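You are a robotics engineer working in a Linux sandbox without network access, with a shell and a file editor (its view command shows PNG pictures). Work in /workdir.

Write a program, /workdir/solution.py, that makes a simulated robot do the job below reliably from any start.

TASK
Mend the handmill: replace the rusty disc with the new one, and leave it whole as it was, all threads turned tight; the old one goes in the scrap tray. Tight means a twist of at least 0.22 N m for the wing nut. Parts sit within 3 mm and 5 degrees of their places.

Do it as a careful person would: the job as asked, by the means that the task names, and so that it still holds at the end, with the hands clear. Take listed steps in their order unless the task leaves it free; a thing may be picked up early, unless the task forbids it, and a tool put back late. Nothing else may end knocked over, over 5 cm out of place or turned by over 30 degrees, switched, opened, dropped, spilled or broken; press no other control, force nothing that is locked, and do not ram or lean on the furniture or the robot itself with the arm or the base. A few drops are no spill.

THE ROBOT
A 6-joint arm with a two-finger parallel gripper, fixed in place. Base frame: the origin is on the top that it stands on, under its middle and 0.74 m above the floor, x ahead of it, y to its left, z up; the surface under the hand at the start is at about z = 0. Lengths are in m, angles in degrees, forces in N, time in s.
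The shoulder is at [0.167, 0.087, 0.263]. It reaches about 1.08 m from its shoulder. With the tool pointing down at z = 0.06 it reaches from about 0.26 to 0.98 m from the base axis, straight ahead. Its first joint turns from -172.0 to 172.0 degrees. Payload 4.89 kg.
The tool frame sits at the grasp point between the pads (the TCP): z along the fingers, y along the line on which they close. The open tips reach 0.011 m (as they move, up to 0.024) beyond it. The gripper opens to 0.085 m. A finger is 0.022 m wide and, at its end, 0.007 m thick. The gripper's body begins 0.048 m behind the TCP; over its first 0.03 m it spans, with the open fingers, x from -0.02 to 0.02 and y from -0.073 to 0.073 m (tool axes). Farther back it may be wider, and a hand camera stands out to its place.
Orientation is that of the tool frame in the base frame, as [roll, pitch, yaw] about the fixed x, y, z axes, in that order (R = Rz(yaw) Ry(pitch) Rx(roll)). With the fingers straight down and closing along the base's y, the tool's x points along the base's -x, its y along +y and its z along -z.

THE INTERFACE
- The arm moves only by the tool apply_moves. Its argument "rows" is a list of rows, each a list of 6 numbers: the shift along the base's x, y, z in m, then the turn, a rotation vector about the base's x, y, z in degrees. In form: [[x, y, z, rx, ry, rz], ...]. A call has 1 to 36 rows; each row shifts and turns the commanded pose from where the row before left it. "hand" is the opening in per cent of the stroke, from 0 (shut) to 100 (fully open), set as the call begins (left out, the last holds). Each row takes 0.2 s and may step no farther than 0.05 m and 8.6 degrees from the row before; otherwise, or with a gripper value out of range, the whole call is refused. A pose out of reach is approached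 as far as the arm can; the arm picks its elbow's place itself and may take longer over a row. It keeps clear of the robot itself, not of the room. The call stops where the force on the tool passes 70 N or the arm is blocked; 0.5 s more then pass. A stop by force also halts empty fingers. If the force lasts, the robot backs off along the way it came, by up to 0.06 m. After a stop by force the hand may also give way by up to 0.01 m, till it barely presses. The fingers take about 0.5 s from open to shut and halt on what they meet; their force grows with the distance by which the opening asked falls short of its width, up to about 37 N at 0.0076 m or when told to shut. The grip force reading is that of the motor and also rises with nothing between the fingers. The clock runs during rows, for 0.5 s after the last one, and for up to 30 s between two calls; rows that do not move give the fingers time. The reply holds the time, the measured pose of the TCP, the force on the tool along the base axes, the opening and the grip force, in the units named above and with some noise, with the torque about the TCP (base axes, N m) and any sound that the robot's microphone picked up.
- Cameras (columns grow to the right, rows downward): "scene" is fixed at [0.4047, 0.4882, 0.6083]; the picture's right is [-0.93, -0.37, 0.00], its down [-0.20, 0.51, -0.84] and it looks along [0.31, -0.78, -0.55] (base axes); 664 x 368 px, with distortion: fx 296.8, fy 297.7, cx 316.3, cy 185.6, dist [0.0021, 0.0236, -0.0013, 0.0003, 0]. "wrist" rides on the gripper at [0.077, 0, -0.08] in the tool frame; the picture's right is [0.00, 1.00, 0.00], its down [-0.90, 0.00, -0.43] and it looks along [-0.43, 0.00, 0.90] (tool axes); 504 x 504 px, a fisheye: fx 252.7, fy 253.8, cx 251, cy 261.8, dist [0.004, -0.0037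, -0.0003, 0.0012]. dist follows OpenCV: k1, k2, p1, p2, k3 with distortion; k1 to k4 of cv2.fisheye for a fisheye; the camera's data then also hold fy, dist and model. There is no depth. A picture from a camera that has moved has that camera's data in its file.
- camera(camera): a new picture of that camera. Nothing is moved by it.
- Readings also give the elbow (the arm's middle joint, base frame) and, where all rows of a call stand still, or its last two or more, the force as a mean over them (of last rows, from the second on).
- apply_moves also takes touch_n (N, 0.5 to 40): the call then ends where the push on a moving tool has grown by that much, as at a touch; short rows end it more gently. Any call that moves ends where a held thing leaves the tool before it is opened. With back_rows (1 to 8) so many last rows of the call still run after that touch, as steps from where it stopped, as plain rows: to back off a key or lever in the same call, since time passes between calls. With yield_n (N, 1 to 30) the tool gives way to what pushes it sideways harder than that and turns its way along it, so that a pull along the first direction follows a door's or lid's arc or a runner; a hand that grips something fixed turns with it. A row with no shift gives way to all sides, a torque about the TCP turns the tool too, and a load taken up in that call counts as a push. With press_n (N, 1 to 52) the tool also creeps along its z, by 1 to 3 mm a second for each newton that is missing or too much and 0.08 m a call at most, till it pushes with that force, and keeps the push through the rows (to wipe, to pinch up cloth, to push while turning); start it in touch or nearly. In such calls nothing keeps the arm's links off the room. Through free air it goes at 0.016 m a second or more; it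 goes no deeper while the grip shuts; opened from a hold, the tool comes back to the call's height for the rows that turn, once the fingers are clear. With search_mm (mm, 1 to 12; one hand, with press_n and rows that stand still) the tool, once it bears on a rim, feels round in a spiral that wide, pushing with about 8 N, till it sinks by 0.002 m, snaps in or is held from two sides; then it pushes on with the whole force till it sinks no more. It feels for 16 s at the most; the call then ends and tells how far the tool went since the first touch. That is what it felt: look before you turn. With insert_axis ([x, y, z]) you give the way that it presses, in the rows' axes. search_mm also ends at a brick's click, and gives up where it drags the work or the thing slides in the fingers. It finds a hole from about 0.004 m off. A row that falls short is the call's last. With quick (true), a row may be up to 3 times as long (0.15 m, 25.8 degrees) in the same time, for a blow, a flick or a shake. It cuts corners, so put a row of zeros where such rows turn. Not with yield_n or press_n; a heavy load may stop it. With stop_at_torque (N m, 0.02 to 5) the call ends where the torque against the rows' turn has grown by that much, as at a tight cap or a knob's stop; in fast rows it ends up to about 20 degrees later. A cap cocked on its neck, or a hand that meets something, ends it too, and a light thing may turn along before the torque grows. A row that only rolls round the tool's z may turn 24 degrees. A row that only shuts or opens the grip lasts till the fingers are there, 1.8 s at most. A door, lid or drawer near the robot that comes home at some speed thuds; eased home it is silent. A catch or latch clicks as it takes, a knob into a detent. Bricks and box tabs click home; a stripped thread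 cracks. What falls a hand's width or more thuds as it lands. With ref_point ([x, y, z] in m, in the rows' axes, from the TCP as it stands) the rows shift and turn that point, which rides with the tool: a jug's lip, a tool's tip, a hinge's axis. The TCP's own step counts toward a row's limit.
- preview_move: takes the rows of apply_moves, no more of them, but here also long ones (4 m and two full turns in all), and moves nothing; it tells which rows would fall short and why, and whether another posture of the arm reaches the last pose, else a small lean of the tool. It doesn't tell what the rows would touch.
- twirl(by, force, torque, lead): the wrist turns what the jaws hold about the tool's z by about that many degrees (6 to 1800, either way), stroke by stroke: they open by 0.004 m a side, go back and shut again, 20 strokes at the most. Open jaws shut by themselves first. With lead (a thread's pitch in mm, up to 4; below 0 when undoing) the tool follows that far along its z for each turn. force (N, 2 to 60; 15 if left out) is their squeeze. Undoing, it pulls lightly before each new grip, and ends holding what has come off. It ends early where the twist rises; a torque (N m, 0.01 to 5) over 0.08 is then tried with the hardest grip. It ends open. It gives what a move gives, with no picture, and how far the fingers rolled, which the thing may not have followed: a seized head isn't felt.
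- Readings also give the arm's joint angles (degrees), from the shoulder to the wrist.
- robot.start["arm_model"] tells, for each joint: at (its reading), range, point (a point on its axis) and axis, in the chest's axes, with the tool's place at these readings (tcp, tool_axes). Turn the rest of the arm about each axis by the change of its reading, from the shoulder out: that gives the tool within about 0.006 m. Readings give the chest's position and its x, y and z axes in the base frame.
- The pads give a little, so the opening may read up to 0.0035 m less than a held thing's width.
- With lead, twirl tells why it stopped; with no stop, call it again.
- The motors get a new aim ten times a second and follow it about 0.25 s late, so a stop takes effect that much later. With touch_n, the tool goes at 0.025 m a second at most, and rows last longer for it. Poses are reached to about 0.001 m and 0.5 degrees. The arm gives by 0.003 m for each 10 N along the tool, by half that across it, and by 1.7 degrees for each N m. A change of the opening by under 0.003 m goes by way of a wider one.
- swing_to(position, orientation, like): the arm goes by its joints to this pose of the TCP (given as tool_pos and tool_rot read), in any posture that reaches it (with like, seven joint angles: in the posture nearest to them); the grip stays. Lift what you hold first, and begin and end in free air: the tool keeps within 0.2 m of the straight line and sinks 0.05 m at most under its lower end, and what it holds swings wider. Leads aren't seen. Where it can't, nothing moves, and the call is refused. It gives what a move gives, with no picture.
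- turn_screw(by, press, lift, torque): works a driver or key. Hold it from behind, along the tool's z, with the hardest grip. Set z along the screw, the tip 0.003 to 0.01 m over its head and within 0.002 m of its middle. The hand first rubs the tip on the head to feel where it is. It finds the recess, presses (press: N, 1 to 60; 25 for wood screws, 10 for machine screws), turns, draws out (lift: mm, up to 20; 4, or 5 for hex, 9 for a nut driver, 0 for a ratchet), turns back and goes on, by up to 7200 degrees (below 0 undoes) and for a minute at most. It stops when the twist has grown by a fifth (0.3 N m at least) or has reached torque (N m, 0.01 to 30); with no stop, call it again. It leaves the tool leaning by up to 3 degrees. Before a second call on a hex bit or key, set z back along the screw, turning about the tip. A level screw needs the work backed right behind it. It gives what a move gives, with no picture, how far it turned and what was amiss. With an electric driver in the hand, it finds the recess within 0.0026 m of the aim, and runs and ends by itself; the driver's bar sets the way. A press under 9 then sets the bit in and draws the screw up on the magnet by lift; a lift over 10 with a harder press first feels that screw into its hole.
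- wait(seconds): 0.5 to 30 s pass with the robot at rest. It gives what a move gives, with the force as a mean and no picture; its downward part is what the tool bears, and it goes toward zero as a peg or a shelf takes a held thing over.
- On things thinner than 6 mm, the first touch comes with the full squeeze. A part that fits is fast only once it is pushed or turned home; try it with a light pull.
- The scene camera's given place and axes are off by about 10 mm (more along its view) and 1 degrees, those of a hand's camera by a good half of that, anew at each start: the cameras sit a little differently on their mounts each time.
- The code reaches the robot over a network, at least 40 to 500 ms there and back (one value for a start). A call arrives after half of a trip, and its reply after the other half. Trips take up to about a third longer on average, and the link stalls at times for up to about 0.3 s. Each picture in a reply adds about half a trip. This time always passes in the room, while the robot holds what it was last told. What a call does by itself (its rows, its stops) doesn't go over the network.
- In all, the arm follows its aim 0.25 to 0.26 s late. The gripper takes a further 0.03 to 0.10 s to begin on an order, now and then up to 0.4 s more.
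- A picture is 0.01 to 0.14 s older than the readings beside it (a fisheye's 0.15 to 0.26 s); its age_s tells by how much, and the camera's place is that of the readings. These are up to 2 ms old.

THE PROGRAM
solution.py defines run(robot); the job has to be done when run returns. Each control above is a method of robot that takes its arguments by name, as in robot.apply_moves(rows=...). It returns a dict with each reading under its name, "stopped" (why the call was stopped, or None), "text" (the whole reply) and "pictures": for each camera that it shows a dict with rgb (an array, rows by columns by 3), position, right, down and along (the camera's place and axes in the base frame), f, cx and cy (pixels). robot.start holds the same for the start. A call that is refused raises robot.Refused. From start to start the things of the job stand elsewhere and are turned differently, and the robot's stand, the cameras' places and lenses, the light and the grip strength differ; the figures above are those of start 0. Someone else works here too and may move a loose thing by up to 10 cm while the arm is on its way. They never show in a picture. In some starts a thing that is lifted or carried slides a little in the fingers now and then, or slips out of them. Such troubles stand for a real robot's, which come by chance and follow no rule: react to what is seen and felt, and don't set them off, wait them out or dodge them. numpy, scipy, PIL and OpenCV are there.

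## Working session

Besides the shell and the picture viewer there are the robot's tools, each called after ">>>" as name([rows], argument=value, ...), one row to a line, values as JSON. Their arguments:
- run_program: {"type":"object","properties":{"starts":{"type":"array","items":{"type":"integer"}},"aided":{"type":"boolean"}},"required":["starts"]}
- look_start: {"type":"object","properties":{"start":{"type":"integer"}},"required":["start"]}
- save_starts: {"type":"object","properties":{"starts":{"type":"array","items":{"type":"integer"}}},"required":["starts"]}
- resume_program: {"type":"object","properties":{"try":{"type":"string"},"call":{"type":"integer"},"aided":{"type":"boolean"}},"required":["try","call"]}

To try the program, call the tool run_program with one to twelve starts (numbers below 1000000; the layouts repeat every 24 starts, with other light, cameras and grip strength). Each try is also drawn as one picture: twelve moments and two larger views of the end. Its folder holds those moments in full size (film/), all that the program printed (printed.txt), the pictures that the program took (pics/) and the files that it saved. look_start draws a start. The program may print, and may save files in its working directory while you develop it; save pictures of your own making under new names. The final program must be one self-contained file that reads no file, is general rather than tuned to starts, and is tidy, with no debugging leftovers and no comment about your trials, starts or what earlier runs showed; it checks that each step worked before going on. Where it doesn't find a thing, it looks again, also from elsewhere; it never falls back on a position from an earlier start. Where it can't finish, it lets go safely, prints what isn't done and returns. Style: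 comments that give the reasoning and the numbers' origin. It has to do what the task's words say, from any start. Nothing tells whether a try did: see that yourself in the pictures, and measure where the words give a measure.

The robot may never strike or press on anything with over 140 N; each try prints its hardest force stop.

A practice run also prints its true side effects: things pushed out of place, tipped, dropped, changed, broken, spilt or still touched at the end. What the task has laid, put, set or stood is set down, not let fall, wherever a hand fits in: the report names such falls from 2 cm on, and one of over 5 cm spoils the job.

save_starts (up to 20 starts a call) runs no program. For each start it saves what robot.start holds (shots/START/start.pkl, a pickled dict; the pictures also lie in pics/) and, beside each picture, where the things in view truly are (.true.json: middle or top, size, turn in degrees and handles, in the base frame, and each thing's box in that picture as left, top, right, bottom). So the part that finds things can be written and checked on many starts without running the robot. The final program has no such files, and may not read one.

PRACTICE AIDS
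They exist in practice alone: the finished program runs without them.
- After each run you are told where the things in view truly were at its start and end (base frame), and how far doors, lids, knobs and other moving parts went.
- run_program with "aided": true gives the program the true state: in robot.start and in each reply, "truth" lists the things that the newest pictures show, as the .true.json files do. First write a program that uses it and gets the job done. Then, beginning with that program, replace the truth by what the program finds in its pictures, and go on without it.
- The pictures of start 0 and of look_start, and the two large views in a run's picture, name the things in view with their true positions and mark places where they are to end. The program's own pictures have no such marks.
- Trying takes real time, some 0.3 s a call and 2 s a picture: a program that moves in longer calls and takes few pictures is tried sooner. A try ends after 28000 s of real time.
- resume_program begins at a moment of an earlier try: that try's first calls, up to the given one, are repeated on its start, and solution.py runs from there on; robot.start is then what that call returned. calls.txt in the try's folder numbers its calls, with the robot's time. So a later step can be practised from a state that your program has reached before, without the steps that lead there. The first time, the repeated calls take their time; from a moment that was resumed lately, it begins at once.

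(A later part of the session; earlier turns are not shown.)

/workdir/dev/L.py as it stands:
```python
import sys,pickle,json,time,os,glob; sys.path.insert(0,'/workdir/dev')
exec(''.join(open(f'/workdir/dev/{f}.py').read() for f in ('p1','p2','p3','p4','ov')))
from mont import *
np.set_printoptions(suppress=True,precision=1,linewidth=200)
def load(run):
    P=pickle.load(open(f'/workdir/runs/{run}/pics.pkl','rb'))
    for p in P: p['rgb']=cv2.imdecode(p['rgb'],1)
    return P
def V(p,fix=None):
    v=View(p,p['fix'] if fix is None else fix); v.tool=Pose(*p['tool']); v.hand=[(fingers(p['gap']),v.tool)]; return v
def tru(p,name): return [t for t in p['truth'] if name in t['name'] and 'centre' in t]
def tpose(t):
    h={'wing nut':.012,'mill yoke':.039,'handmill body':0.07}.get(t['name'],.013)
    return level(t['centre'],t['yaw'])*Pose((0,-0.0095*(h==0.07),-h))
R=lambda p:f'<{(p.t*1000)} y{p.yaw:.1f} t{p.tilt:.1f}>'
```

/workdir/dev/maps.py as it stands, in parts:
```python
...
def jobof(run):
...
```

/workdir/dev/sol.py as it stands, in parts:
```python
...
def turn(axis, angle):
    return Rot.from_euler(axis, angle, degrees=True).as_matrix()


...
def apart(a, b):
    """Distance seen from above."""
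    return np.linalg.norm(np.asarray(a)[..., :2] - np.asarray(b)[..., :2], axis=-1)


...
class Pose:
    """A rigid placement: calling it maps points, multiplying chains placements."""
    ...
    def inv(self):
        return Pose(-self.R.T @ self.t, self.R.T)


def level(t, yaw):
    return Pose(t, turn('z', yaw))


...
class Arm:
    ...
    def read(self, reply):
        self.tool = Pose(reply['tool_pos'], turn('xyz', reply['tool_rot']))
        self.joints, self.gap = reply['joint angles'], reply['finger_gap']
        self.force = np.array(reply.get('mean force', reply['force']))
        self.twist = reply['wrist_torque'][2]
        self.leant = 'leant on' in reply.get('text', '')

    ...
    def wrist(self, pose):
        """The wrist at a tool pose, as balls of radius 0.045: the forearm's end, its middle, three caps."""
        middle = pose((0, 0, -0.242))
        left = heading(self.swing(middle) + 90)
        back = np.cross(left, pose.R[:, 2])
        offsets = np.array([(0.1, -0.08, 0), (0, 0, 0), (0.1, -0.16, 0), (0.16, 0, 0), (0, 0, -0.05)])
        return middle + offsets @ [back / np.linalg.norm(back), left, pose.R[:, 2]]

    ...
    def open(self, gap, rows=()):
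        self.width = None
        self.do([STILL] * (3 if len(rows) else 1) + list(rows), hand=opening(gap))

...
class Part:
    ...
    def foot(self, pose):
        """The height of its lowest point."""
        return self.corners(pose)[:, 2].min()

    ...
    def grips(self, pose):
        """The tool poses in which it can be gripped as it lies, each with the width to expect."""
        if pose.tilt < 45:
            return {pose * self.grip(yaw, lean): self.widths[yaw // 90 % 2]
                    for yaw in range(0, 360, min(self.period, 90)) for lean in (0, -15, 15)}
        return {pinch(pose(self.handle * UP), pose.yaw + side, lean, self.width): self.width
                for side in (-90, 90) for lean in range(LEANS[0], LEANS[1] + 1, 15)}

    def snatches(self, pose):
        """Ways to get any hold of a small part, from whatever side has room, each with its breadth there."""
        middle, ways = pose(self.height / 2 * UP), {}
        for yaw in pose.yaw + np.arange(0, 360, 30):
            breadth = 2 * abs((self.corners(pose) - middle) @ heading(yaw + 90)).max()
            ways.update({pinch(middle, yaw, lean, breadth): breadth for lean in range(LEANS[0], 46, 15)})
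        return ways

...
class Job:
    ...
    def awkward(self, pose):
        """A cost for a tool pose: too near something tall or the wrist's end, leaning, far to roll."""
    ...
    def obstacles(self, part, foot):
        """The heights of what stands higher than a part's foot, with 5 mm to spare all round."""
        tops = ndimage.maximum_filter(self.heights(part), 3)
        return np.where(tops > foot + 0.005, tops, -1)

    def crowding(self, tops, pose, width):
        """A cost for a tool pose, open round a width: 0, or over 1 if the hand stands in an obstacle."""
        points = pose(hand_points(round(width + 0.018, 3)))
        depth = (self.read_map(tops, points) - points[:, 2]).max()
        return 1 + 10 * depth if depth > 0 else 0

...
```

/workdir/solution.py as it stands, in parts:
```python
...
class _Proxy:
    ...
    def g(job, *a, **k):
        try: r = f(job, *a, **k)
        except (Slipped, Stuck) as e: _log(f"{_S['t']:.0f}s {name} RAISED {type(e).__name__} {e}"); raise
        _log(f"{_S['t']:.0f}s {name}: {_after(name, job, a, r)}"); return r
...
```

>>> run_program(starts=[13008,13009,13010,13011,13012,13013,13014,13015,13016,13017,13018,13019], aided=true)

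```text
start 13008: the program ran to its end; ended at 618 s after 496 calls; force stops 0; side effects: none; picture: runs/071_start13008/film.png
truly, at the start (base frame, m): handmill body middle [0.326, -0.073, 0.07], turned -172.0 degrees; new disc middle [0.732, 0.078, 0.023], turned 100.0 degrees; mill yoke middle [0.325, -0.064, 0.117], turned -172.0 degrees; wing nut middle [0.388, -0.054, 0.14], turned -172.0 degrees; wing nut middle [0.261, -0.073, 0.14], turned -172.0 degrees; rusty disc middle [0.325, -0.064, 0.099], turned -172.0 degrees; scrap tray top [0.109, -0.283, 0.004], turned -164.0 degrees
truly, at the end (base frame, m): handmill body middle [0.353, -0.08, 0.07], turned -174.0 degrees; new disc middle [0.732, 0.078, 0.023], turned 100.0 degrees; mill yoke middle [0.352, -0.07, 0.117], turned -174.0 degrees; wing nut middle [0.566, 0.052, 0.022], turned -160.0 degrees; wing nut middle [0.306, -0.025, 0.027], turned 103.0 degrees; rusty disc middle [0.352, -0.069, 0.099], turned -174.0 degrees; scrap tray top [0.109, -0.283, 0.004], turned -164.0 degrees; mill parts board middle [0.669, 0.076, 0.005], turned -113.0 degrees
The wing nut has slipped and is fetched again.
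nut parked 388.6
The wing nut has slipped and is fetched again.
STUCK the wing nut would not go where it should
t 618.0 calls 496

start 13009: the program ran to its end; ended at 545 s after 398 calls; force stops 0; side effects: none; picture: runs/071_start13009/film.png
truly, at the start (base frame, m): handmill body middle [0.446, -0.07, 0.07], turned -76.0 degrees; new disc middle [0.297, 0.171, 0.023], turned 9.0 degrees; mill yoke middle [0.436, -0.072, 0.117], turned -76.0 degrees; wing nut middle [0.421, -0.01, 0.14], turned -76.0 degrees; wing nut middle [0.451, -0.134, 0.14], turned -76.0 degrees; rusty disc middle [0.436, -0.072, 0.099], turned -76.0 degrees; scrap tray top [0.624, -0.293, 0.004], turned -63.0 degrees; scrap tray middle [0.624, -0.293, 0.014], turned -63.0 degrees
truly, at the end (base frame, m): handmill body middle [0.445, -0.069, 0.07], turned -76.0 degrees; new disc middle [0.298, 0.171, 0.023], turned 9.0 degrees; mill yoke middle [0.436, -0.072, 0.117], turned -76.0 degrees; wing nut middle [0.463, 0.175, 0.012], turned -140.0 degrees; wing nut middle [0.461, -0.178, 0.012], turned 3.0 degrees; rusty disc middle [0.436, -0.072, 0.099], turned -76.0 degrees; scrap tray top [0.624, -0.293, 0.004], turned -63.0 degrees; scrap tray middle [0.624, -0.293, 0.014], turned -63.0 degrees; mill leaflet middle [0.794, -0.006, 0.133], turned -45.0 degrees
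The wing nut has slipped and is fetched again.
nut parked 318.3
The wing nut has slipped and is fetched again.
STUCK the wing nut would not go where it should
t 545.4 calls 398

start 13010: the program ran to its end; ended at 630 s after 440 calls; force stops 1, the hardest at 70 N; side effects: none; picture: runs/071_start13010/film.png
truly, at the start (base frame, m): handmill body middle [0.164, 0.495, 0.07], turned 45.0 degrees; new disc middle [0.041, 0.358, 0.013], turned 9.0 degrees; mill yoke middle [0.171, 0.488, 0.117], turned 45.0 degrees; wing nut middle [0.126, 0.443, 0.14], turned 45.0 degrees; wing nut middle [0.217, 0.533, 0.14], turned 45.0 degrees; rusty disc middle [0.171, 0.488, 0.099], turned 45.0 degrees; scrap tray top [0.333, 0.689, 0.004], turned 18.0 degrees; scrap tray middle [0.333, 0.689, 0.014], turned 18.0 degrees
truly, at the end (base frame, m): handmill body middle [0.164, 0.495, 0.07], turned 45.0 degrees; new disc middle [0.063, 0.353, 0.013], turned 9.0 degrees; mill yoke middle [0.171, 0.488, 0.117], turned 45.0 degrees; wing nut middle [0.484, 0.622, 0.012], turned -160.0 degrees; wing nut middle [0.238, 0.535, 0.027], turned 175.0 degrees; rusty disc middle [0.171, 0.487, 0.099], turned 45.0 degrees; scrap tray top [0.333, 0.689, 0.004], turned 18.0 degrees; scrap tray middle [0.333, 0.689, 0.014], turned 18.0 degrees; mill leaflet middle [0.12, 0.926, 0.133], turned 38.0 degrees
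The wing nut has slipped and is fetched again.
nut parked 386.7
The wing nut has slipped and is fetched again.
STUCK the wing nut would not go where it should
t 630.2 calls 440

start 13011: the program ran to its end; ended at 556 s after 355 calls; force stops 0; side effects: none; picture: runs/071_start13011/film.png
truly, at the start (base frame, m): handmill body middle [0.275, -0.312, 0.07], turned -92.0 degrees; new disc middle [0.403, -0.05, 0.023], turned -170.0 degrees; mill yoke middle [0.265, -0.312, 0.117], turned -92.0 degrees; wing nut middle [0.268, -0.248, 0.14], turned -92.0 degrees; wing nut middle [0.262, -0.376, 0.14], turned -92.0 degrees; rusty disc middle [0.265, -0.312, 0.099], turned -92.0 degrees; scrap tray top [0.219, -0.594, 0.004], turned -61.0 degrees; scrap tray middle [0.219, -0.594, 0.014], turned -61.0 degrees; mill leaflet middle [0.568, -0.525, 0.133], turned -94.0 degrees
truly, at the end (base frame, m): handmill body middle [0.275, -0.312, 0.07], turned -92.0 degrees; new disc middle [0.403, -0.05, 0.023], turned -170.0 degrees; mill yoke middle [0.265, -0.312, 0.117], turned -92.0 degrees; wing nut middle [0.523, -0.001, 0.012], turned 0.0 degrees; wing nut middle [0.479, 0.091, 0.012], turned -160.0 degrees; rusty disc middle [0.265, -0.312, 0.099], turned -92.0 degrees; scrap tray top [0.219, -0.594, 0.004], turned -61.0 degrees; mill parts board middle [0.294, -0.02, 0.005], turned -83.0 degrees
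The wing nut has slipped and is fetched again.
nut parked 255.7
The wing nut has slipped and is fetched again.
The wing nut has slipped and is fetched again.
nut parked 552.8
t 555.9 calls 355

start 13012: the program ran to its end; ended at 786 s after 477 calls; force stops 0; side effects: none; picture: runs/071_start13012/film.png
truly, at the start (base frame, m): handmill body middle [0.406, 0.01, 0.07], turned -43.0 degrees; new disc middle [0.322, 0.319, 0.023], turned 118.0 degrees; mill yoke middle [0.399, 0.003, 0.117], turned -43.0 degrees; wing nut middle [0.352, 0.046, 0.14], turned -43.0 degrees; wing nut middle [0.445, -0.041, 0.14], turned -43.0 degrees; rusty disc middle [0.399, 0.003, 0.099], turned -43.0 degrees; scrap tray top [0.571, -0.211, 0.004], turned -17.0 degrees; mill leaflet middle [0.823, -0.091, 0.133], turned -43.0 degrees
truly, at the end (base frame, m): handmill body middle [0.405, 0.01, 0.07], turned -43.0 degrees; new disc middle [0.322, 0.319, 0.023], turned 118.0 degrees; mill yoke middle [0.398, 0.003, 0.117], turned -43.0 degrees; wing nut middle [0.369, 0.034, 0.14], turned 61.0 degrees; wing nut middle [0.406, 0.231, 0.009], turned -157.0 degrees; rusty disc middle [0.398, 0.003, 0.099], turned -43.0 degrees; scrap tray top [0.571, -0.211, 0.004], turned -17.0 degrees; mill parts board middle [0.239, 0.266, 0.005], turned -48.0 degrees
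The wing nut has slipped and is fetched again.
STUCK the wing nut cannot be found
The wing nut has slipped and is fetched again.
The wing nut has slipped and is fetched again.
STUCK the wing nut would not go where it should
t 786.2 calls 477

start 13013: the program ran to its end; ended at 619 s after 403 calls; force stops 0; side effects: none; picture: runs/071_start13013/film.png
truly, at the start (base frame, m): handmill body middle [0.342, 0.011, 0.07], turned -165.0 degrees; new disc middle [0.558, 0.185, 0.022], turned -28.0 degrees; mill yoke middle [0.339, 0.02, 0.117], turned -165.0 degrees; wing nut middle [0.401, 0.037, 0.14], turned -165.0 degrees; wing nut middle [0.277, 0.004, 0.14], turned -165.0 degrees; rusty disc middle [0.339, 0.02, 0.099], turned -165.0 degrees; scrap tray top [0.214, -0.245, 0.004], turned -144.0 degrees; mill parts board middle [0.608, 0.32, 0.005], turned -125.0 degrees
truly, at the end (base frame, m): handmill body middle [0.37, 0.012, 0.07], turned -168.0 degrees; new disc middle [0.558, 0.185, 0.022], turned -28.0 degrees; mill yoke middle [0.368, 0.022, 0.117], turned -168.0 degrees; wing nut middle [0.485, 0.298, 0.022], turned -140.0 degrees; wing nut middle [0.424, 0.001, 0.033], turned -160.0 degrees; rusty disc middle [0.368, 0.023, 0.099], turned -168.0 degrees; scrap tray top [0.214, -0.245, 0.004], turned -144.0 degrees; mill parts board middle [0.608, 0.32, 0.005], turned -125.0 degrees
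The wing nut has slipped and is fetched again.
nut parked 311.3
The wing nut has slipped and is fetched again.
STUCK the wing nut would not go where it should
t 619.2 calls 403

start 13014: the program ran to its end; ended at 804 s after 502 calls; force stops 0; side effects: none; picture: runs/071_start13014/film.png
truly, at the start (base frame, m): handmill body middle [0.307, 0.162, 0.07], turned -127.0 degrees; new disc middle [0.37, 0.434, 0.023], turned 79.0 degrees; mill yoke middle [0.299, 0.168, 0.117], turned -127.0 degrees; wing nut middle [0.337, 0.219, 0.14], turned -127.0 degrees; wing nut middle [0.261, 0.117, 0.14], turned -127.0 degrees; rusty disc middle [0.299, 0.168, 0.099], turned -127.0 degrees; scrap tray top [0.283, -0.161, 0.004], turned -99.0 degrees; mill leaflet middle [0.578, -0.105, 0.133], turned -91.0 degrees
truly, at the end (base frame, m): handmill body middle [0.318, 0.17, 0.07], turned -128.0 degrees; new disc middle [0.375, 0.412, 0.022], turned 74.0 degrees; mill yoke middle [0.31, 0.176, 0.117], turned -128.0 degrees; wing nut middle [0.286, 0.259, 0.032], turned 120.0 degrees; wing nut middle [0.216, 0.005, 0.007], turned 142.0 degrees; rusty disc middle [0.31, 0.176, 0.099], turned -128.0 degrees; scrap tray top [0.283, -0.161, 0.004], turned -99.0 degrees; mill leaflet middle [0.578, -0.105, 0.133], turned -91.0 degrees
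The wing nut has slipped and is fetched again.
STUCK the wing nut would not go where it should
The wing nut has slipped and is fetched again.
STUCK the wing nut cannot be found
t 804.1 calls 502

start 13015: the program ran to its end; ended at 601 s after 412 calls; force stops 0; side effects: none; picture: runs/071_start13015/film.png
truly, at the start (base frame, m): handmill body middle [0.49, -0.143, 0.07], turned -39.0 degrees; new disc middle [0.429, 0.105, 0.021], turned 102.0 degrees; mill yoke middle [0.484, -0.151, 0.117], turned -39.0 degrees; wing nut middle [0.434, -0.111, 0.14], turned -39.0 degrees; wing nut middle [0.534, -0.191, 0.14], turned -39.0 degrees; rusty disc middle [0.484, -0.151, 0.099], turned -39.0 degrees; scrap tray top [0.714, -0.36, 0.004], turned -65.0 degrees; scrap tray middle [0.714, -0.36, 0.014], turned -65.0 degrees
truly, at the end (base frame, m): handmill body middle [0.49, -0.143, 0.07], turned -39.0 degrees; new disc middle [0.429, 0.105, 0.021], turned 102.0 degrees; mill yoke middle [0.483, -0.151, 0.117], turned -39.0 degrees; wing nut middle [0.424, 0.235, 0.022], turned 60.0 degrees; wing nut middle [0.541, -0.139, 0.027], turned 146.0 degrees; rusty disc middle [0.483, -0.151, 0.099], turned -39.0 degrees; scrap tray top [0.714, -0.36, 0.004], turned -65.0 degrees; mill leaflet middle [0.851, -0.107, 0.133], turned -37.0 degrees
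The wing nut has slipped and is fetched again.
nut parked 324.3
The wing nut has slipped and is fetched again.
STUCK the wing nut would not go where it should
t 601.0 calls 412

start 13016: the program ran to its end; ended at 581 s after 343 calls; force stops 1, the hardest at 70 N; side effects: none; picture: runs/071_start13016/film.png
truly, at the start (base frame, m): handmill body middle [0.36, -0.213, 0.07], turned 142.0 degrees; new disc middle [0.772, -0.344, 0.023], turned -100.0 degrees; mill yoke middle [0.366, -0.205, 0.117], turned 142.0 degrees; wing nut middle [0.416, -0.244, 0.14], turned 142.0 degrees; wing nut middle [0.315, -0.165, 0.14], turned 142.0 degrees; rusty disc middle [0.366, -0.205, 0.099], turned 142.0 degrees; scrap tray top [0.072, -0.278, 0.004], turned -170.0 degrees; mill parts board middle [0.742, -0.259, 0.005], turned -154.0 degrees
truly, at the end (base frame, m): handmill body middle [0.359, -0.212, 0.07], turned 142.0 degrees; new disc middle [0.773, -0.345, 0.023], turned -100.0 degrees; mill yoke middle [0.365, -0.204, 0.117], turned 142.0 degrees; wing nut middle [0.618, -0.213, 0.022], turned -100.0 degrees; wing nut middle [0.663, -0.299, 0.022], turned 160.0 degrees; rusty disc middle [0.365, -0.204, 0.099], turned 142.0 degrees; scrap tray top [0.072, -0.278, 0.004], turned -170.0 degrees; mill parts board middle [0.742, -0.259, 0.005], turned -154.0 degrees
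The wing nut has slipped and is fetched again.
nut parked 323.4
The wing nut has slipped and is fetched again.
nut parked 578.3
t 581.3 calls 343

start 13017: the program ran to its end; ended at 592 s after 382 calls; force stops 0; side effects: none; picture: runs/071_start13017/film.png
truly, at the start (base frame, m): handmill body middle [0.445, -0.071, 0.07], turned -10.0 degrees; new disc middle [0.283, 0.257, 0.023], turned 15.0 degrees; mill yoke middle [0.443, -0.081, 0.117], turned -10.0 degrees; wing nut middle [0.38, -0.069, 0.14], turned -10.0 degrees; wing nut middle [0.506, -0.092, 0.14], turned -10.0 degrees; rusty disc middle [0.443, -0.081, 0.099], turned -10.0 degrees; scrap tray top [0.643, -0.26, 0.004], turned -44.0 degrees; scrap tray middle [0.643, -0.26, 0.014], turned -44.0 degrees
truly, at the end (base frame, m): handmill body middle [0.447, -0.073, 0.07], turned -12.0 degrees; new disc middle [0.283, 0.257, 0.023], turned 15.0 degrees; mill yoke middle [0.445, -0.083, 0.117], turned -12.0 degrees; wing nut middle [0.487, 0.161, 0.012], turned 20.0 degrees; wing nut middle [0.545, -0.394, 0.012], turned -100.0 degrees; rusty disc middle [0.445, -0.083, 0.099], turned -12.0 degrees; scrap tray top [0.643, -0.26, 0.004], turned -44.0 degrees; scrap tray middle [0.643, -0.26, 0.014], turned -44.0 degrees
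The wing nut has slipped and is fetched again.
nut parked 245.1
The wing nut has slipped and is fetched again.
nut parked 589.3
t 592.3 calls 382

start 13018: the program ran to its end; ended at 467 s after 373 calls; force stops 0; side effects: none; picture: runs/071_start13018/film.png
truly, at the start (base frame, m): handmill body middle [0.371, -0.293, 0.07], turned -158.0 degrees; new disc middle [0.67, -0.317, 0.023], turned 24.0 degrees; mill yoke middle [0.368, -0.283, 0.117], turned -158.0 degrees; wing nut middle [0.427, -0.26, 0.14], turned -158.0 degrees; wing nut middle [0.308, -0.307, 0.14], turned -158.0 degrees; rusty disc middle [0.368, -0.283, 0.099], turned -158.0 degrees; scrap tray top [0.117, -0.284, 0.004], turned -165.0 degrees; mill leaflet middle [0.089, -0.579, 0.133], turned 180.0 degrees; scrap tray middle [0.117, -0.284, 0.014], turned -165.0 degrees
truly, at the end (base frame, m): handmill body middle [0.371, -0.292, 0.07], turned -159.0 degrees; new disc middle [0.67, -0.317, 0.023], turned 24.0 degrees; mill yoke middle [0.367, -0.283, 0.117], turned -159.0 degrees; wing nut middle [0.609, -0.195, 0.022], turned -100.0 degrees; wing nut middle [0.352, -0.39, 0.032], turned -83.0 degrees; rusty disc middle [0.367, -0.282, 0.099], turned -159.0 degrees; scrap tray top [0.117, -0.284, 0.004], turned -165.0 degrees; scrap tray middle [0.117, -0.284, 0.014], turned -165.0 degrees; mill leaflet middle [0.089, -0.579, 0.133], turned 180.0 degrees
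The wing nut has slipped and is fetched again.
nut parked 243.5
The wing nut has slipped and is fetched again.
STUCK the wing nut would not go where it should
t 466.6 calls 373

start 13019: the program ran to its end; ended at 896 s after 472 calls; force stops 0; side effects: none; picture: runs/071_start13019/film.png
truly, at the start (base frame, m): handmill body middle [0.409, 0.21, 0.07], turned 27.0 degrees; new disc middle [0.071, 0.412, 0.023], turned -52.0 degrees; mill yoke middle [0.413, 0.201, 0.117], turned 27.0 degrees; wing nut middle [0.356, 0.173, 0.14], turned 27.0 degrees; wing nut middle [0.47, 0.23, 0.14], turned 27.0 degrees; rusty disc middle [0.413, 0.201, 0.099], turned 27.0 degrees; scrap tray top [0.672, 0.231, 0.004], turned 17.0 degrees
truly, at the end (base frame, m): handmill body middle [0.408, 0.21, 0.07], turned 26.0 degrees; new disc middle [0.071, 0.412, 0.023], turned -52.0 degrees; mill yoke middle [0.413, 0.201, 0.117], turned 26.0 degrees; wing nut middle [0.217, 0.385, 0.015], turned -56.0 degrees; wing nut middle [0.476, 0.163, 0.034], turned 31.0 degrees; rusty disc middle [0.413, 0.201, 0.099], turned 26.0 degrees; scrap tray top [0.672, 0.231, 0.004], turned 17.0 degrees; scrap tray middle [0.672, 0.231, 0.014], turned 17.0 degrees; mill leaflet middle [0.708, 0.516, 0.133], turned -10.0 degrees
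The wing nut has slipped and is fetched again.
The wing nut has slipped and is fetched again.
STUCK the wing nut cannot be found
The wing nut has slipped and is fetched again.
STUCK the wing nut would not go where it should
t 896.1 calls 472
```

```bash
cd /workdir/runs; cat > ../dev/lg.py <<'E'
import sys,glob,re
for a in sys.argv[1:]:
  for d in sorted(glob.glob(f'/workdir/runs/{a}*')):
    print('==',d[-14:]); on=False; last=None; seen={}
    for l in open(d+'/log.txt'):
        l=l.rstrip()
        if 'DROPPED' in l or 'Slipped' in l: on=True
        if not on: continue
        if l.startswith('  #') and ('leant' in l or 'limit at 70' in l or 'blocked' in l): print('   !!',l[:300]); continue
        if l.startswith(' ') or re.search(r'make_out|free_places|locate_mill|locate_tray|take|park|drag|withdraw|unscrew|move|set_down: .* True|close_on: .* True',l): continue
        l=re.sub(r'wing nut ?','',l); l=re.sub(r'\.\d\b','',l) if 'lose' not in l else l
        key=re.sub(r'^\d+s ','',l)[:12]; 
        if 'best RAISED' in l:
            seen['b']=seen.get('b',0)+1
            if seen['b']==2: print('   (no grip, again...)')
            if seen['b']>=2: continue
        if seen.get('b',0)>=2 and ('close_on' in l or 'locate:' in l): continue
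        if 'best:' in l or 'DROP' in l: seen['b']=0
        print(l[:130])
E
python3 ../dev/lg.py 071_start1300 071_start13010 071_start13011 071_start13012 071_start13013
```

```text
== 071_start13008
257s lose: [([0.405, 0.101, 0.008], 133.0, 90), ([0.29, -0.079, 0.14], -173.0, 0)]
286s nut_on: None
327s locate: <396 94 7 y-47 t89> err [ 0  1 -0] yaw -0 truetilt 90
327s best: <415 111 25 y-137 t135> awk 0.23
348s sits_well: False held <3 0 34 y-85 t137> share 0.64 held:err [-1.   0 -5] yaw -0 truetilt 90
348s best: <573 40 41 y-65 t149> awk 0.15
374s locate: <568 48 10 y10 t0> err [-1  0  0. ] yaw -0 truetilt 0
374s best: <568 48 35 y-79 t180> awk 0.00
381s sits_well: True held <-0 -0 25 y-90 t180> share 0.62 held:err [-0  1 -0] yaw -0 truetilt 3
381s best: <566 52 35 y-70 t180> awk 0.00
397s nut_on: <290 -77 127 y-172 t0> err [ 0  1 -0] yaw 0 truetilt 0
511s lose: [([0.566, 0.052, 0.022], -160.0, 0), ([0.306, -0.025, 0.027], 103.0, 113)]
536s nut_on: None
547s locate: <306 -21 44 y-95 t180> err [0 3 5. ] yaw -18 truetilt 113
547s best RAISED Stuck a place is out of reach
547s close_on: False
553s locate: <307 -21 44 y-95 t180> err [1 3 5. ] yaw -18 truetilt 113
   (no grip, again...)
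== 071_start13009
174s set_down RAISED Slipped
175s lose: [([0.531, 0.106, 0.012], -118.0, 180), ([0.451, -0.134, 0.14], -76.0, 0)]
201s nut_on: None
215s locate: <529 107 29 y-118 t180> err [-1  1  5] yaw -0 truetilt 180
215s best: <531 106 31 y151 t165> awk 0.10
227s sits_well: True held <1 -0 -6 y-90 t15> share 0.41 held:err [-1  0  5] yaw -1 truetilt 179
227s best: <279 309 16 y150 t128> awk 0.31
261s locate: <284 309 17 y-120 t88> err [ 1 -0 -0] yaw 0 truetilt 90
261s best: <266 320 37 y149 t150> awk 0.19
274s sits_well: True held <-9 -0 25 y-96 t121> share 0.40 held:err [ 1 -0  0] yaw 0 truetilt 90
274s best: <263 337 34 y160 t133> awk 0.23
299s locate: <254 343 10 y-98 t0> err [1 0 0] yaw 0 truetilt 0
299s best: <254 343 35 y171 t180> awk 0.00
306s sits_well: True held <0 -0 25 y-90 t180> share 0.68 held:err [ 0  0.  -0] yaw 0 truetilt 2
306s best: <463 172 25 y130 t180> awk 0.00
328s nut_on: <451 -134 128 y103 t0> err [ 0 -0.   0] yaw -0 truetilt 0
440s sits_well: True held <0 0 25 y90 t180> share 0.82 held:err [-0.   0 -0] yaw 0 truetilt 0
440s best: <253 343 35 y30 t180> awk 0.00
448s set_down RAISED Slipped
449s lose: [([0.463, 0.175, 0.012], -140.0, 0), ([0.461, -0.178, 0.012], 3.0, 0)]
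476s nut_on: None
485s locate: <460 -177 0 y-177 t0> err [-0  1.   0] yaw -0 truetilt 0
485s best RAISED Stuck a place is out of reach
485s close_on: False
489s locate: <460 -177 0 y-177 t0> err [-0  0  0. ] yaw -0 truetilt 0
   (no grip, again...)
== 071_start13010
170s set_down RAISED Slipped
171s lose: [([0.21, 0.305, 0.007], -109.0, 113), ([0.216, 0.532, 0.14], 45.0, 0)]
194s nut_on: None
245s locate: <76 391 22 y-45 t113> err [-141   79.    10] yaw 64 truetilt 113
245s best: <64 380 33 y-135 t180> awk 0.03
267s close_on: False
280s locate: <198 308 10 y-108 t107> err [-0  0  0] yaw 0 truetilt 113
280s best: <215 303 23 y161 t180> awk 0.00
   !!   #198 294s take.close_on.grip n3 dz0.0 rz0 hand=35.3 -> [216.7 303.2  22.5] j58.3 F[-0.5 -0.6  4.7] T[-0.02, 0.04, -0.02] g42.1/32 stops so far: 1, the hardest at 70 N stopped in row 2: the force on the tool passed its limit at 70 N (the readings are from after the stop); the commanded pose is now 
295s sits_well: False held <18 -0 9 y-90 t67> share 0.54 held:err [-0  0  0] yaw 1 truetilt 112
295s best: <485 619 23 y110 t157> awk 0.12
326s locate: <483 632 8 y-160 t93> err [-0  0 -0] yaw 0 truetilt 90
326s best: <488 617 26 y-70 t165> awk 0.08
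340s sits_well: True held <-10 0 19 y93 t102> share 0.57 held:err [-0  0 -1] yaw 0 truetilt 90
340s best: <528 593 20 y-64 t125> awk 0.38
365s locate: <534 587 0 y-161 t0> err [-1.  -0  0. ] yaw -0 truetilt 0
365s best: <534 587 25 y108 t180> awk 0.00
379s sits_well: True held <-0 -0 25 y-90 t180> share 0.74 held:err [ 0 -0 -0] yaw -0 truetilt 3
379s best: <484 621 25 y110 t180> awk 0.00
397s nut_on: <216 532 127 y45 t0> err [ 0  0 -0] yaw 0 truetilt 0
508s sits_well: True held <0 0 25 y90 t180> share 0.70 held:err [-0 -0  0] yaw -3 truetilt 0
508s best: <240 281 25 y10 t180> awk 0.00
516s set_down RAISED Slipped
517s lose: [([0.484, 0.622, 0.012], -160.0, 0), ([0.238, 0.535, 0.027], 175.0, 113)]
543s nut_on: None
549s locate: <236 545 28 y0 t94> err [-1 -1  0] yaw 5 truetilt 113
549s best RAISED Stuck a place is out of reach
549s close_on: False
554s locate: <236 545 28 y-0 t94> err [-1 -1  0] yaw 4 truetilt 113
   (no grip, again...)
== 071_start13011
170s set_down RAISED Slipped
171s lose: [([0.356, -0.245, 0.032], 15.0, 0), ([0.262, -0.376, 0.14], -92.0, 0)]
196s nut_on: None
204s locate: <356 -244 20 y-165 t0> err [0 0 0. ] yaw -0 truetilt 0
204s best: <356 -244 50 y134 t180> awk 0.09
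221s sits_well: True held <0 0 31 y-60 t180> share 0.70 held:err [-0  0 -0] yaw 61 truetilt 0
221s best: <524 1 31 y180 t180> awk 0.00
240s locate: <524 1 0 y178 t0> err [-0 -0.   0] yaw 0 truetilt 0
240s best: <524 1 25 y-91 t180> awk 0.00
248s sits_well: True held <0 -0 25 y90 t180> share 0.70 held:err [ 0 -0  0] yaw 0 truetilt 0
248s best: <524 1 25 y-90 t180> awk 0.00
266s nut_on: <262 -375 127 y-92 t0> err [ 0  0 -0] yaw -0 truetilt 0
383s lose: [([0.523, -0.001, 0.012], 0.0, 0), ([0.261, -0.392, 0.028], -15.0, 90)]
410s nut_on: None
415s locate: <265 -380 29 y163 t90> err [0 0.  1] yaw -1 truetilt 90
415s best: <256 -409 44 y73 t120> awk 0.32
439s sits_well: True held <5 -0 32 y-90 t150> share 0.32 held:err [0 0.  2. ] yaw -0 truetilt 84
439s best: <479 79 30 y-90 t150> awk 0.15
442s set_down RAISED Slipped
443s lose: [([0.523, -0.001, 0.012], 0.0, 0), ([0.261, -0.404, 0.027], 6.0, 117)]
476s nut_on: None
482s locate: <259 -393 31 y-176 t113> err [-0 -0 -0. ] yaw -2 truetilt 117
482s best: <261 -422 39 y93 t120> awk 0.33
505s sits_well: False held <4 -0 31 y-90 t128> share 0.64 held:err [ 0  0 -1] yaw -2 truetilt 114
505s best: <482 81 30 y-70 t152> awk 0.14
537s locate: <479 86 1 y19 t0> err [-0 -0  1] yaw 0 truetilt 0
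537s best: <479 86 26 y-70 t180> awk 0.00
544s sits_well: True held <0 0 29 y-90 t180> share 0.71 held:err [ 0.  -0 -2] yaw 0 truetilt 1
544s best: <478 91 29 y-70 t180> awk 0.00
== 071_start13012
198s set_down RAISED Slipped
200s lose: [([0.369, 0.035, 0.14], 61.0, 0), ([0.445, -0.041, 0.14], -43.0, 0)]
231s nut_on: None
385s locate RAISED Stuck the cannot be found
403s nut_on: <445 -42 128 y-38 t0> err [ 0 -1  0. ] yaw 4 truetilt 0
522s sits_well: True held <0 0 25 y90 t180> share 0.72 held:err [-0  0 -0] yaw 1 truetilt 0
522s best: <401 -245 25 y-70 t180> awk 0.00
531s set_down RAISED Slipped
533s lose: [([0.369, 0.034, 0.14], 61.0, 0), ([0.519, -0.063, 0.008], -105.0, 90)]
571s nut_on: None
585s locate: <531 -66 11 y-105 t90> err [ 0 -0  3] yaw -0 truetilt 90
585s best: <519 -63 29 y-45 t180> awk 0.05
607s sits_well: True held <9 -0 12 y60 t90> share 0.20 held:err [14 -8  3] yaw 62 truetilt 90
607s best: <393 -250 19 y160 t180> awk 0.00
642s locate: <420 -256 7 y37 t91> err [ 1 -0 -0] yaw -0 truetilt 90
642s best: <410 -244 26 y127 t165> awk 0.08
654s sits_well: True held <-11 -0 20 y86 t103> share 0.70 held:err [-0  0 -0] yaw 0 truetilt 90
654s best: <200 318 30 y-175 t126> awk 0.29
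664s set_down RAISED Slipped
665s lose: [([0.369, 0.034, 0.14], 61.0, 0), ([0.406, 0.231, 0.009], -157.0, 83)]
699s locate: <411 220 7 y24 t85> err [ 0 -0.  -0] yaw 1 truetilt 83
699s best RAISED Stuck a place is out of reach
699s close_on: False
705s locate: <410 219 7 y23 t86> err [ 0.  -0.  -0] yaw 0 truetilt 83
   (no grip, again...)
== 071_start13013
218s lose: [([0.476, 0.116, 0.012], -119.0, 0), ([0.306, 0.009, 0.14], -168.0, 0)]
250s nut_on: None
260s locate: <475 117 0 y-118 t0> err [-0  1  0. ] yaw 0 truetilt 0
260s best: <475 117 30 y-178 t180> awk 0.06
277s sits_well: True held <-0 0 29 y-60 t180> share 0.74 held:err [-0  0 -0] yaw 39 truetilt 0
277s best: <484 297 39 y-160 t180> awk 0.00
292s locate: <485 299 10 y-139 t0> err [0 1 0] yaw -0 truetilt 0
292s best: <485 299 36 y130 t180> awk 0.00
303s sits_well: True held <-1 0 29 y-90 t180> share 0.61 held:err [-0  0 -1] yaw -0 truetilt 2
303s best: <484 298 39 y130 t180> awk 0.00
327s nut_on: <306 9 127 y-166 t0> err [ 0  0 -0] yaw 1 truetilt 0
440s sits_well: True held <0 0 25 y90 t180> share 0.74 held:err [ 0 -0 -0] yaw -0 truetilt 0
440s best: <580 318 35 y-10 t180> awk 0.00
448s set_down RAISED Slipped
450s lose: [([0.485, 0.298, 0.022], -140.0, 0), ([0.424, 0.001, 0.033], -160.0, 58)]
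474s nut_on: None
488s locate: <427 -12 27 y-155 t86> err [-1 -2 -4] yaw 4 truetilt 58
488s best RAISED Stuck a place is out of reach
488s close_on: False
497s locate: <428 -10 27 y-159 t78> err [ 0.  -1.  -3] yaw 0 truetilt 58
   (no grip, again...)
```

```bash
cd /workdir/runs; python3 ../dev/lg.py 071_start13014 071_start13015 071_start13016 071_start13017 071_start13018 071_start13019
```

```text
== 071_start13014
219s lose: [([0.287, 0.259, 0.032], 120.0, 0), ([0.271, 0.125, 0.14], -128.0, 0)]
257s nut_on: None
269s locate: <286 258 20 y-60 t0> err [-0 -0  0. ] yaw -0 truetilt 0
269s best RAISED Stuck a place is out of reach
269s close_on: False
275s locate: <286 258 21 y-60 t0> err [-0 -0  1. ] yaw -0 truetilt 0
   (no grip, again...)
362s nut_on: <271 125 127 y-127 t0> err [ 0  0 -0] yaw 0 truetilt 0
492s lose: [([0.286, 0.259, 0.032], 120.0, 0), ([0.216, 0.005, 0.007], 142.0, 113)]
524s nut_on: None
606s best: <401 427 32 y-1 t180> awk 0.00
620s close_on: False
625s locate: <418 425 21 y-86 t113> err [121 166 -15] yaw -26 truetilt 0
625s best: <402 424 32 y-176 t180> awk 0.00
644s close_on: False
650s locate: <416 423 22 y-84 t113> err [119 163 -14] yaw -24 truetilt 0
650s best: <402 422 34 y-174 t165> awk 0.08
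664s close_on: False
797s locate RAISED Stuck the cannot be found
== 071_start13015
166s lose: [([0.485, 0.056, 0.007], -63.0, 113), ([0.533, -0.191, 0.14], -39.0, 0)]
190s nut_on: None
231s locate: <496 61 9 y-64 t99> err [ 0 -0.   0] yaw -1 truetilt 113
231s best: <485 56 26 y115 t180> awk 0.00
242s sits_well: True held <0 0 15 y180 t80> share 0.06 held:err [-8 -4.  -0] yaw 0 truetilt 95
242s best: <414 246 32 y-139 t170> awk 0.05
268s locate: <416 260 20 y69 t104> err [-0  0  0] yaw -0 truetilt 113
268s best: <397 268 34 y159 t150> awk 0.25
282s sits_well: True held <-11 -0 23 y90 t105> share 0.66 held:err [-0  0  0] yaw 0 truetilt 110
282s best: <398 224 33 y150 t129> awk 0.25
309s locate: <392 227 10 y58 t0> err [ 0 -0  0] yaw 0 truetilt 0
309s best: <392 227 35 y148 t180> awk 0.00
316s sits_well: True held <-0 0 24 y90 t180> share 0.68 held:err [ 0  0 -0. ] yaw 0 truetilt 2
316s best: <423 235 34 y150 t180> awk 0.00
335s nut_on: <533 -191 126 y-38 t0> err [ 0 -0 -1] yaw 0 truetilt 0
441s sits_well: True held <0 0 25 y90 t180> share 0.76 held:err [ 0  0 -0] yaw -1 truetilt 0
441s best: <554 85 25 y-90 t180> awk 0.00
450s set_down RAISED Slipped
451s lose: [([0.424, 0.235, 0.022], 60.0, 0), ([0.541, -0.139, 0.027], 146.0, 113)]
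475s nut_on: None
485s locate: <548 -129 34 y143 t118> err [0 0 1] yaw -2 truetilt 113
485s best RAISED Stuck a place is out of reach
485s close_on: False
493s locate: <548 -130 34 y142 t117> err [0 0 1] yaw -3 truetilt 113
   (no grip, again...)
== 071_start13016
171s lose: [([0.521, -0.225, 0.007], -132.0, 113), ([0.315, -0.165, 0.14], 142.0, 0)]
200s nut_on: None
210s locate: <530 -233 10 y-132 t106> err [ 0 -0  0] yaw -0 truetilt 113
210s best: <521 -225 25 y-12 t180> awk 0.03
   !!   #143 232s take.close_on.grip n3 dz0.0 rz0 hand=0 -> [ 522.4 -224.1   24.3] j151.5 F[-2.1  1.8  9.8] T[-0.01, 0.0, 0.02] g17.2/37 stops so far: 1, the hardest at 70 N stopped in row 3: the force on the tool passed its limit at 70 N (the readings are from after the stop); the commanded pose is now t
235s sits_well: True held <9 0 13 y120 t73> share 0.15 held:err [ 5 -1  0] yaw 87 truetilt 109
235s best: <617 -204 33 y161 t163> awk 0.08
264s locate: <637 -210 17 y-47 t87> err [ 0 -0 -0] yaw -1 truetilt 90
264s best: <622 -224 37 y-137 t150> awk 0.18
279s sits_well: True held <-9 0 25 y-83 t122> share 0.33 held:err [-0 -0  0] yaw -1 truetilt 90
279s best: <630 -212 34 y179 t133> awk 0.23
307s locate: <620 -211 10 y-102 t0> err [-0 -0  0] yaw -0 truetilt 0
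307s best: <620 -211 35 y167 t180> awk 0.00
315s sits_well: True held <-0 -0 26 y-90 t180> share 0.73 held:err [ 0 -0 -0] yaw -0 truetilt 0
315s best: <618 -213 36 y170 t180> awk 0.00
333s nut_on: <315 -165 127 y142 t0> err [ 0 -0 -0] yaw 0 truetilt 0
450s sits_well: True held <0 0 25 y90 t180> share 0.66 held:err [-0  1 -1] yaw -3 truetilt 0
450s best: <704 -169 35 y-50 t180> awk 0.00
459s set_down RAISED Slipped
460s lose: [([0.618, -0.213, 0.022], -100.0, 0), ([0.478, -0.083, 0.008], 106.0, 90)]
487s nut_on: None
508s locate: <466 -87 7 y-73 t91> err [ 0 -0 -0] yaw 0 truetilt 90
508s best: <486 -81 26 y16 t150> awk 0.17
533s sits_well: True held <-8 0 25 y94 t118> share 0.38 held:err [ 0.   0 -1. ] yaw 1 truetilt 90
533s best: <664 -307 35 y75 t142> awk 0.19
562s locate: <663 -300 10 y-24 t0> err [ 0 -0  0] yaw -0 truetilt 0
562s best: <663 -300 35 y65 t180> awk 0.00
570s sits_well: True held <-1 0 26 y90 t180> share 0.52 held:err [ 0.   0.  -0] yaw -0 truetilt 3
570s best: <664 -297 36 y70 t180> awk 0.00
== 071_start13017
162s set_down RAISED Slipped
162s lose: [([0.411, 0.034, 0.032], -45.0, 0), ([0.505, -0.092, 0.14], -10.0, 0)]
187s nut_on: None
195s locate: <411 35 20 y-44 t0> err [0 1 0] yaw 0 truetilt 0
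195s best: <411 35 51 y165 t180> awk 0.09
214s sits_well: True held <-1 -0 33 y-150 t180> share 0.37 held:err [-0 -0  3] yaw -29 truetilt 2
214s best: <483 161 33 y-170 t180> awk 0.00
227s locate: <485 162 0 y10 t0> err [0 0 0. ] yaw 0 truetilt 0
227s best: <485 162 25 y100 t180> awk 0.00
237s sits_well: True held <-0 -0 25 y90 t180> share 0.86 held:err [-0.   0  0] yaw 0 truetilt 1
237s best: <484 162 25 y110 t180> awk 0.00
254s nut_on: <508 -96 128 y-10 t0> err [ 0 -0  0] yaw 1 truetilt 0
363s sits_well: True held <0 0 25 y90 t180> share 0.74 held:err [-0  0 -1] yaw -4 truetilt 0
363s best: <580 -413 25 y-70 t180> awk 0.00
370s set_down RAISED Slipped
371s lose: [([0.487, 0.161, 0.012], 20.0, 0), ([0.608, 0.129, 0.012], -110.0, 180)]
397s nut_on: None
439s locate: <608 129 29 y-110 t180> err [0 0 5] yaw -0 truetilt 180
439s best: <610 128 30 y159 t165> awk 0.08
451s sits_well: True held <1 -0 -2 y-90 t15> share 0.71 held:err [-0  0  1] yaw -0 truetilt 177
451s best: <533 -423 8 y-150 t128> awk 0.38
488s locate: <532 -421 10 y-62 t108> err [0 1 0] yaw 0 truetilt 113
488s best: <517 -429 23 y-152 t180> awk 0.00
497s sits_well: True held <-17 0 11 y-90 t72> share 0.70 held:err [-0.   0 -0] yaw 0 truetilt 112
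497s best: <545 -392 23 y30 t162> awk 0.09
526s locate: <532 -397 7 y118 t89> err [-0 -0 -0] yaw -0 truetilt 90
526s best: <555 -385 25 y-151 t135> awk 0.28
545s sits_well: True held <7 0 30 y99 t135> share 0.75 held:err [-0 -0 -0] yaw 0 truetilt 89
545s best: <535 -426 29 y0 t147> awk 0.18
574s locate: <525 -429 0 y-103 t0> err [ 0 -0  0. ] yaw -0 truetilt 0
574s best: <525 -429 25 y-13 t180> awk 0.00
581s sits_well: True held <-0 -0 25 y90 t180> share 0.88 held:err [-0.   0 -0] yaw -0 truetilt 2
581s best: <545 -393 25 y-10 t180> awk 0.00
== 071_start13018
162s set_down RAISED Slipped
162s lose: [([0.55, -0.223, 0.012], -159.0, 0), ([0.308, -0.307, 0.14], -158.0, 0)]
186s nut_on: None
200s locate: <550 -222 1 y-159 t0> err [0 0 1] yaw -0 truetilt 0
200s best: <550 -222 31 y-99 t180> awk 0.00
213s sits_well: True held <-1 0 34 y60 t180> share 0.28 held:err [0 4 1] yaw -60 truetilt 1
213s best: <607 -195 44 y-100 t180> awk 0.00
225s locate: <605 -198 10 y-99 t0> err [-0  0  0] yaw 0 truetilt 0
225s best: <605 -198 35 y170 t180> awk 0.00
236s sits_well: True held <0 -0 25 y-90 t180> share 0.63 held:err [-0 -0 -0] yaw 0 truetilt 2
236s best: <608 -194 35 y170 t180> awk 0.00
252s nut_on: <309 -307 127 y-158 t0> err [ 1 -0 -0] yaw -0 truetilt 0
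365s sits_well: True held <0 0 25 y90 t180> share 0.73 held:err [ 0 -0 -0] yaw -2 truetilt 0
365s best: <708 -199 35 y-50 t180> awk 0.00
372s set_down RAISED Slipped
373s lose: [([0.609, -0.195, 0.022], -100.0, 0), ([0.352, -0.39, 0.032], -83.0, 0)]
398s nut_on: None
407s locate: <353 -390 20 y-82 t0> err [ 1 -0  0. ] yaw 0 truetilt 0
407s best RAISED Stuck a place is out of reach
407s close_on: False
411s locate: <352 -389 20 y-82 t0> err [0 0 0] yaw 0 truetilt 0
   (no grip, again...)
== 071_start13019
210s set_down RAISED Slipped
212s lose: [([0.447, 0.479, 0.007], -99.0, 113), ([0.47, 0.23, 0.14], 26.0, 0)]
249s nut_on: None
311s locate: <456 475 11 y-101 t97> err [-2 -1  2] yaw -2 truetilt 113
311s best: <435 479 28 y168 t150> awk 0.25
331s sits_well: True held <-11 0 22 y-90 t112> share 0.52 held:err [-2  0  2] yaw -3 truetilt 109
331s best: <187 372 34 y-171 t136> awk 0.22
346s set_down RAISED Slipped
348s lose: [([0.217, 0.385, 0.015], -56.0, 133), ([0.47, 0.23, 0.14], 26.0, 0)]
527s locate RAISED Stuck the cannot be found
548s nut_on: <470 229 127 y27 t0> err [ 0 -0 -0] yaw 1 truetilt 0
681s lose: [([0.217, 0.385, 0.015], -56.0, 133), ([0.476, 0.163, 0.034], 31.0, 34)]
720s nut_on: None
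738s locate: <474 161 44 y-149 t173> err [-1 -3 -1. ] yaw -0 truetilt 34
738s best RAISED Stuck a place is out of reach
738s close_on: False
748s locate: <473 161 44 y-150 t173> err [-2 -2 -1. ] yaw -1 truetilt 34
   (no grip, again...)
```

```bash
cd /workdir/dev; cat > cases.py <<'E'
from maps import *
CASES=[('071_start13008',(306,-25,27),103,113),('071_start13009',(461,-178,12),3,0),('071_start13010',(238,535,27),175,113),('071_start13012',(406,231,9),-157,83),
('071_start13013',(424,1,33),-160,58),('071_start13014',(286,259,32),120,0),('071_start13015',(541,-139,27),146,113),('071_start13018',(352,-390,32),-83,0),('071_start13019',(476,163,34),31,34),
('070_start13012',(365,80,32),-115,180),('070_start13015',(379,-164,27),-96,113),('070_start13016',(266,-143,7),-63,113),('070_start13014',(325,10,7),-169,113),('070_start13017',(554,52,8),-74,90),('069_start13012',None,0,0)][:-1]
def case(run,c,yaw,tilt):
    j=jobof(run); L=open(f'/workdir/runs/{run}/log.txt').read(); num=r'(-?[\d.]+)'
    m=re.findall(rf's locate_mill: <{num} {num} {num} y{num}',L); v=list(map(float,m[-1])); j.mill=level((v[0]/1e3,v[1]/1e3,0),v[3])
    n=j.in_work=j.nuts[0]; n.seat=None
    pose=Pose(np.array(c)/1e3,turn('z',yaw)@turn('x',tilt))*Pose((0,0,-.012)); n.pose=pose
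    if j.mill.inv()(pose.t)[0]>0: j.nuts[1].seat=None; j.nuts[1].pose=Pose((2,2,0))
    return j,n,pose
if __name__=='__main__':
  for c in CASES:
    j,n,pose=case(*c); tops=j.obstacles(n,n.foot(pose)); W={**n.grips(pose),**n.snatches(pose)}
    rows=sorted((j.crowding(tops,g,w),j.awkward(g),round(180-g.tilt),round(w*1e3)) for g,w in W.items())
    ok=[r for r in rows if r[0]==0 and r[1]<np.inf]
    print(c[0][-9:],'in mill',(j.mill.inv()(np.array(c[1])/1e3)*1e3).round(),'tilt',c[3],'r',apart(pose.t,j.arm.axis).round(2),'ok',len(ok),'uncrowded',sum(r[0]==0 for r in rows),'least',[(round((r[0]-1)*100),r[2]) for r in rows if r[1]<np.inf and r[0]][:3])
E
python3 cases.py
```

```text
tart13008 in mill [ 42. -49.  27.] tilt 113 r 0.24 ok 0 uncrowded 0 least [(66, 45), (66, 30), (66, 30)]
tart13009 in mill [110.  -1.  12.] tilt 0 r 0.44 ok 0 uncrowded 0 least [(11, 15), (12, 30), (12, 30)]
tart13010 in mill [ 82. -14.  27.] tilt 113 r 0.55 ok 1 uncrowded 1 least [(42, 30), (42, 30), (44, 15)]
tart13012 in mill [-150.  172.    9.] tilt 83 r 0.41 ok 0 uncrowded 0 least [(2, 0), (2, 0), (3, 0)]
tart13013 in mill [-52.  33.  33.] tilt 58 r 0.37 ok 0 uncrowded 0 least [(63, 0), (63, 0), (77, 15)]
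tart13014 in mill [-52. -70.  32.] tilt 0 r 0.34 ok 0 uncrowded 0 least [(10, 45), (15, 30), (15, 30)]
tart13015 in mill [38. 45. 27.] tilt 113 r 0.5 ok 0 uncrowded 0 least [(69, 0), (69, 0), (69, 15)]
tart13018 in mill [53. 95. 32.] tilt 0 r 0.49 ok 0 uncrowded 0 least [(27, 15), (27, 15), (32, 15)]
tart13019 in mill [ 41. -62.  34.] tilt 34 r 0.45 ok 0 uncrowded 0 least [(35, 15), (35, 15), (36, 0)]
tart13012 in mill [-78.  34.  32.] tilt 180 r 0.32 ok 0 uncrowded 0 least [(39, 0), (39, 0), (47, 45)]
tart13015 in mill [-74. -76.  27.] tilt 113 r 0.37 ok 16 uncrowded 16 least [(10, 15), (10, 15), (13, 0)]
tart13016 in mill [122.  12.   7.] tilt 113 r 0.26 ok 0 uncrowded 0 least [(2, 45), (8, 30), (9, 30)]
tart13014 in mill [119. 115.   7.] tilt 113 r 0.27 ok 7 uncrowded 7 least [(8, 0), (9, 45), (10, 15)]
tart13017 in mill [ 86. 150.   8.] tilt 90 r 0.51 ok 4 uncrowded 4 least [(5, 30), (5, 30), (10, 15)]
```

```bash
cd /workdir/runs; ls 071_start13015/film | tail -3; python3 - <<'E'
import cv2,glob,numpy as np
ims=[]
for s in (13008,13009,13010,13013,13015,13018):
    f=sorted(glob.glob(f'/workdir/runs/071_start{s}/pics/*wrist.png'))[-1]
    ims.append(cv2.resize(cv2.imread(f)[:340],None,fx=1.15,fy=1.15))
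cv2.imwrite('/workdir/dev/o.png',np.vstack([np.hstack(ims[:3]),np.hstack(ims[3:])]))
E
```

```text
09_391s.png
10_501s.png
11_601s.png
```

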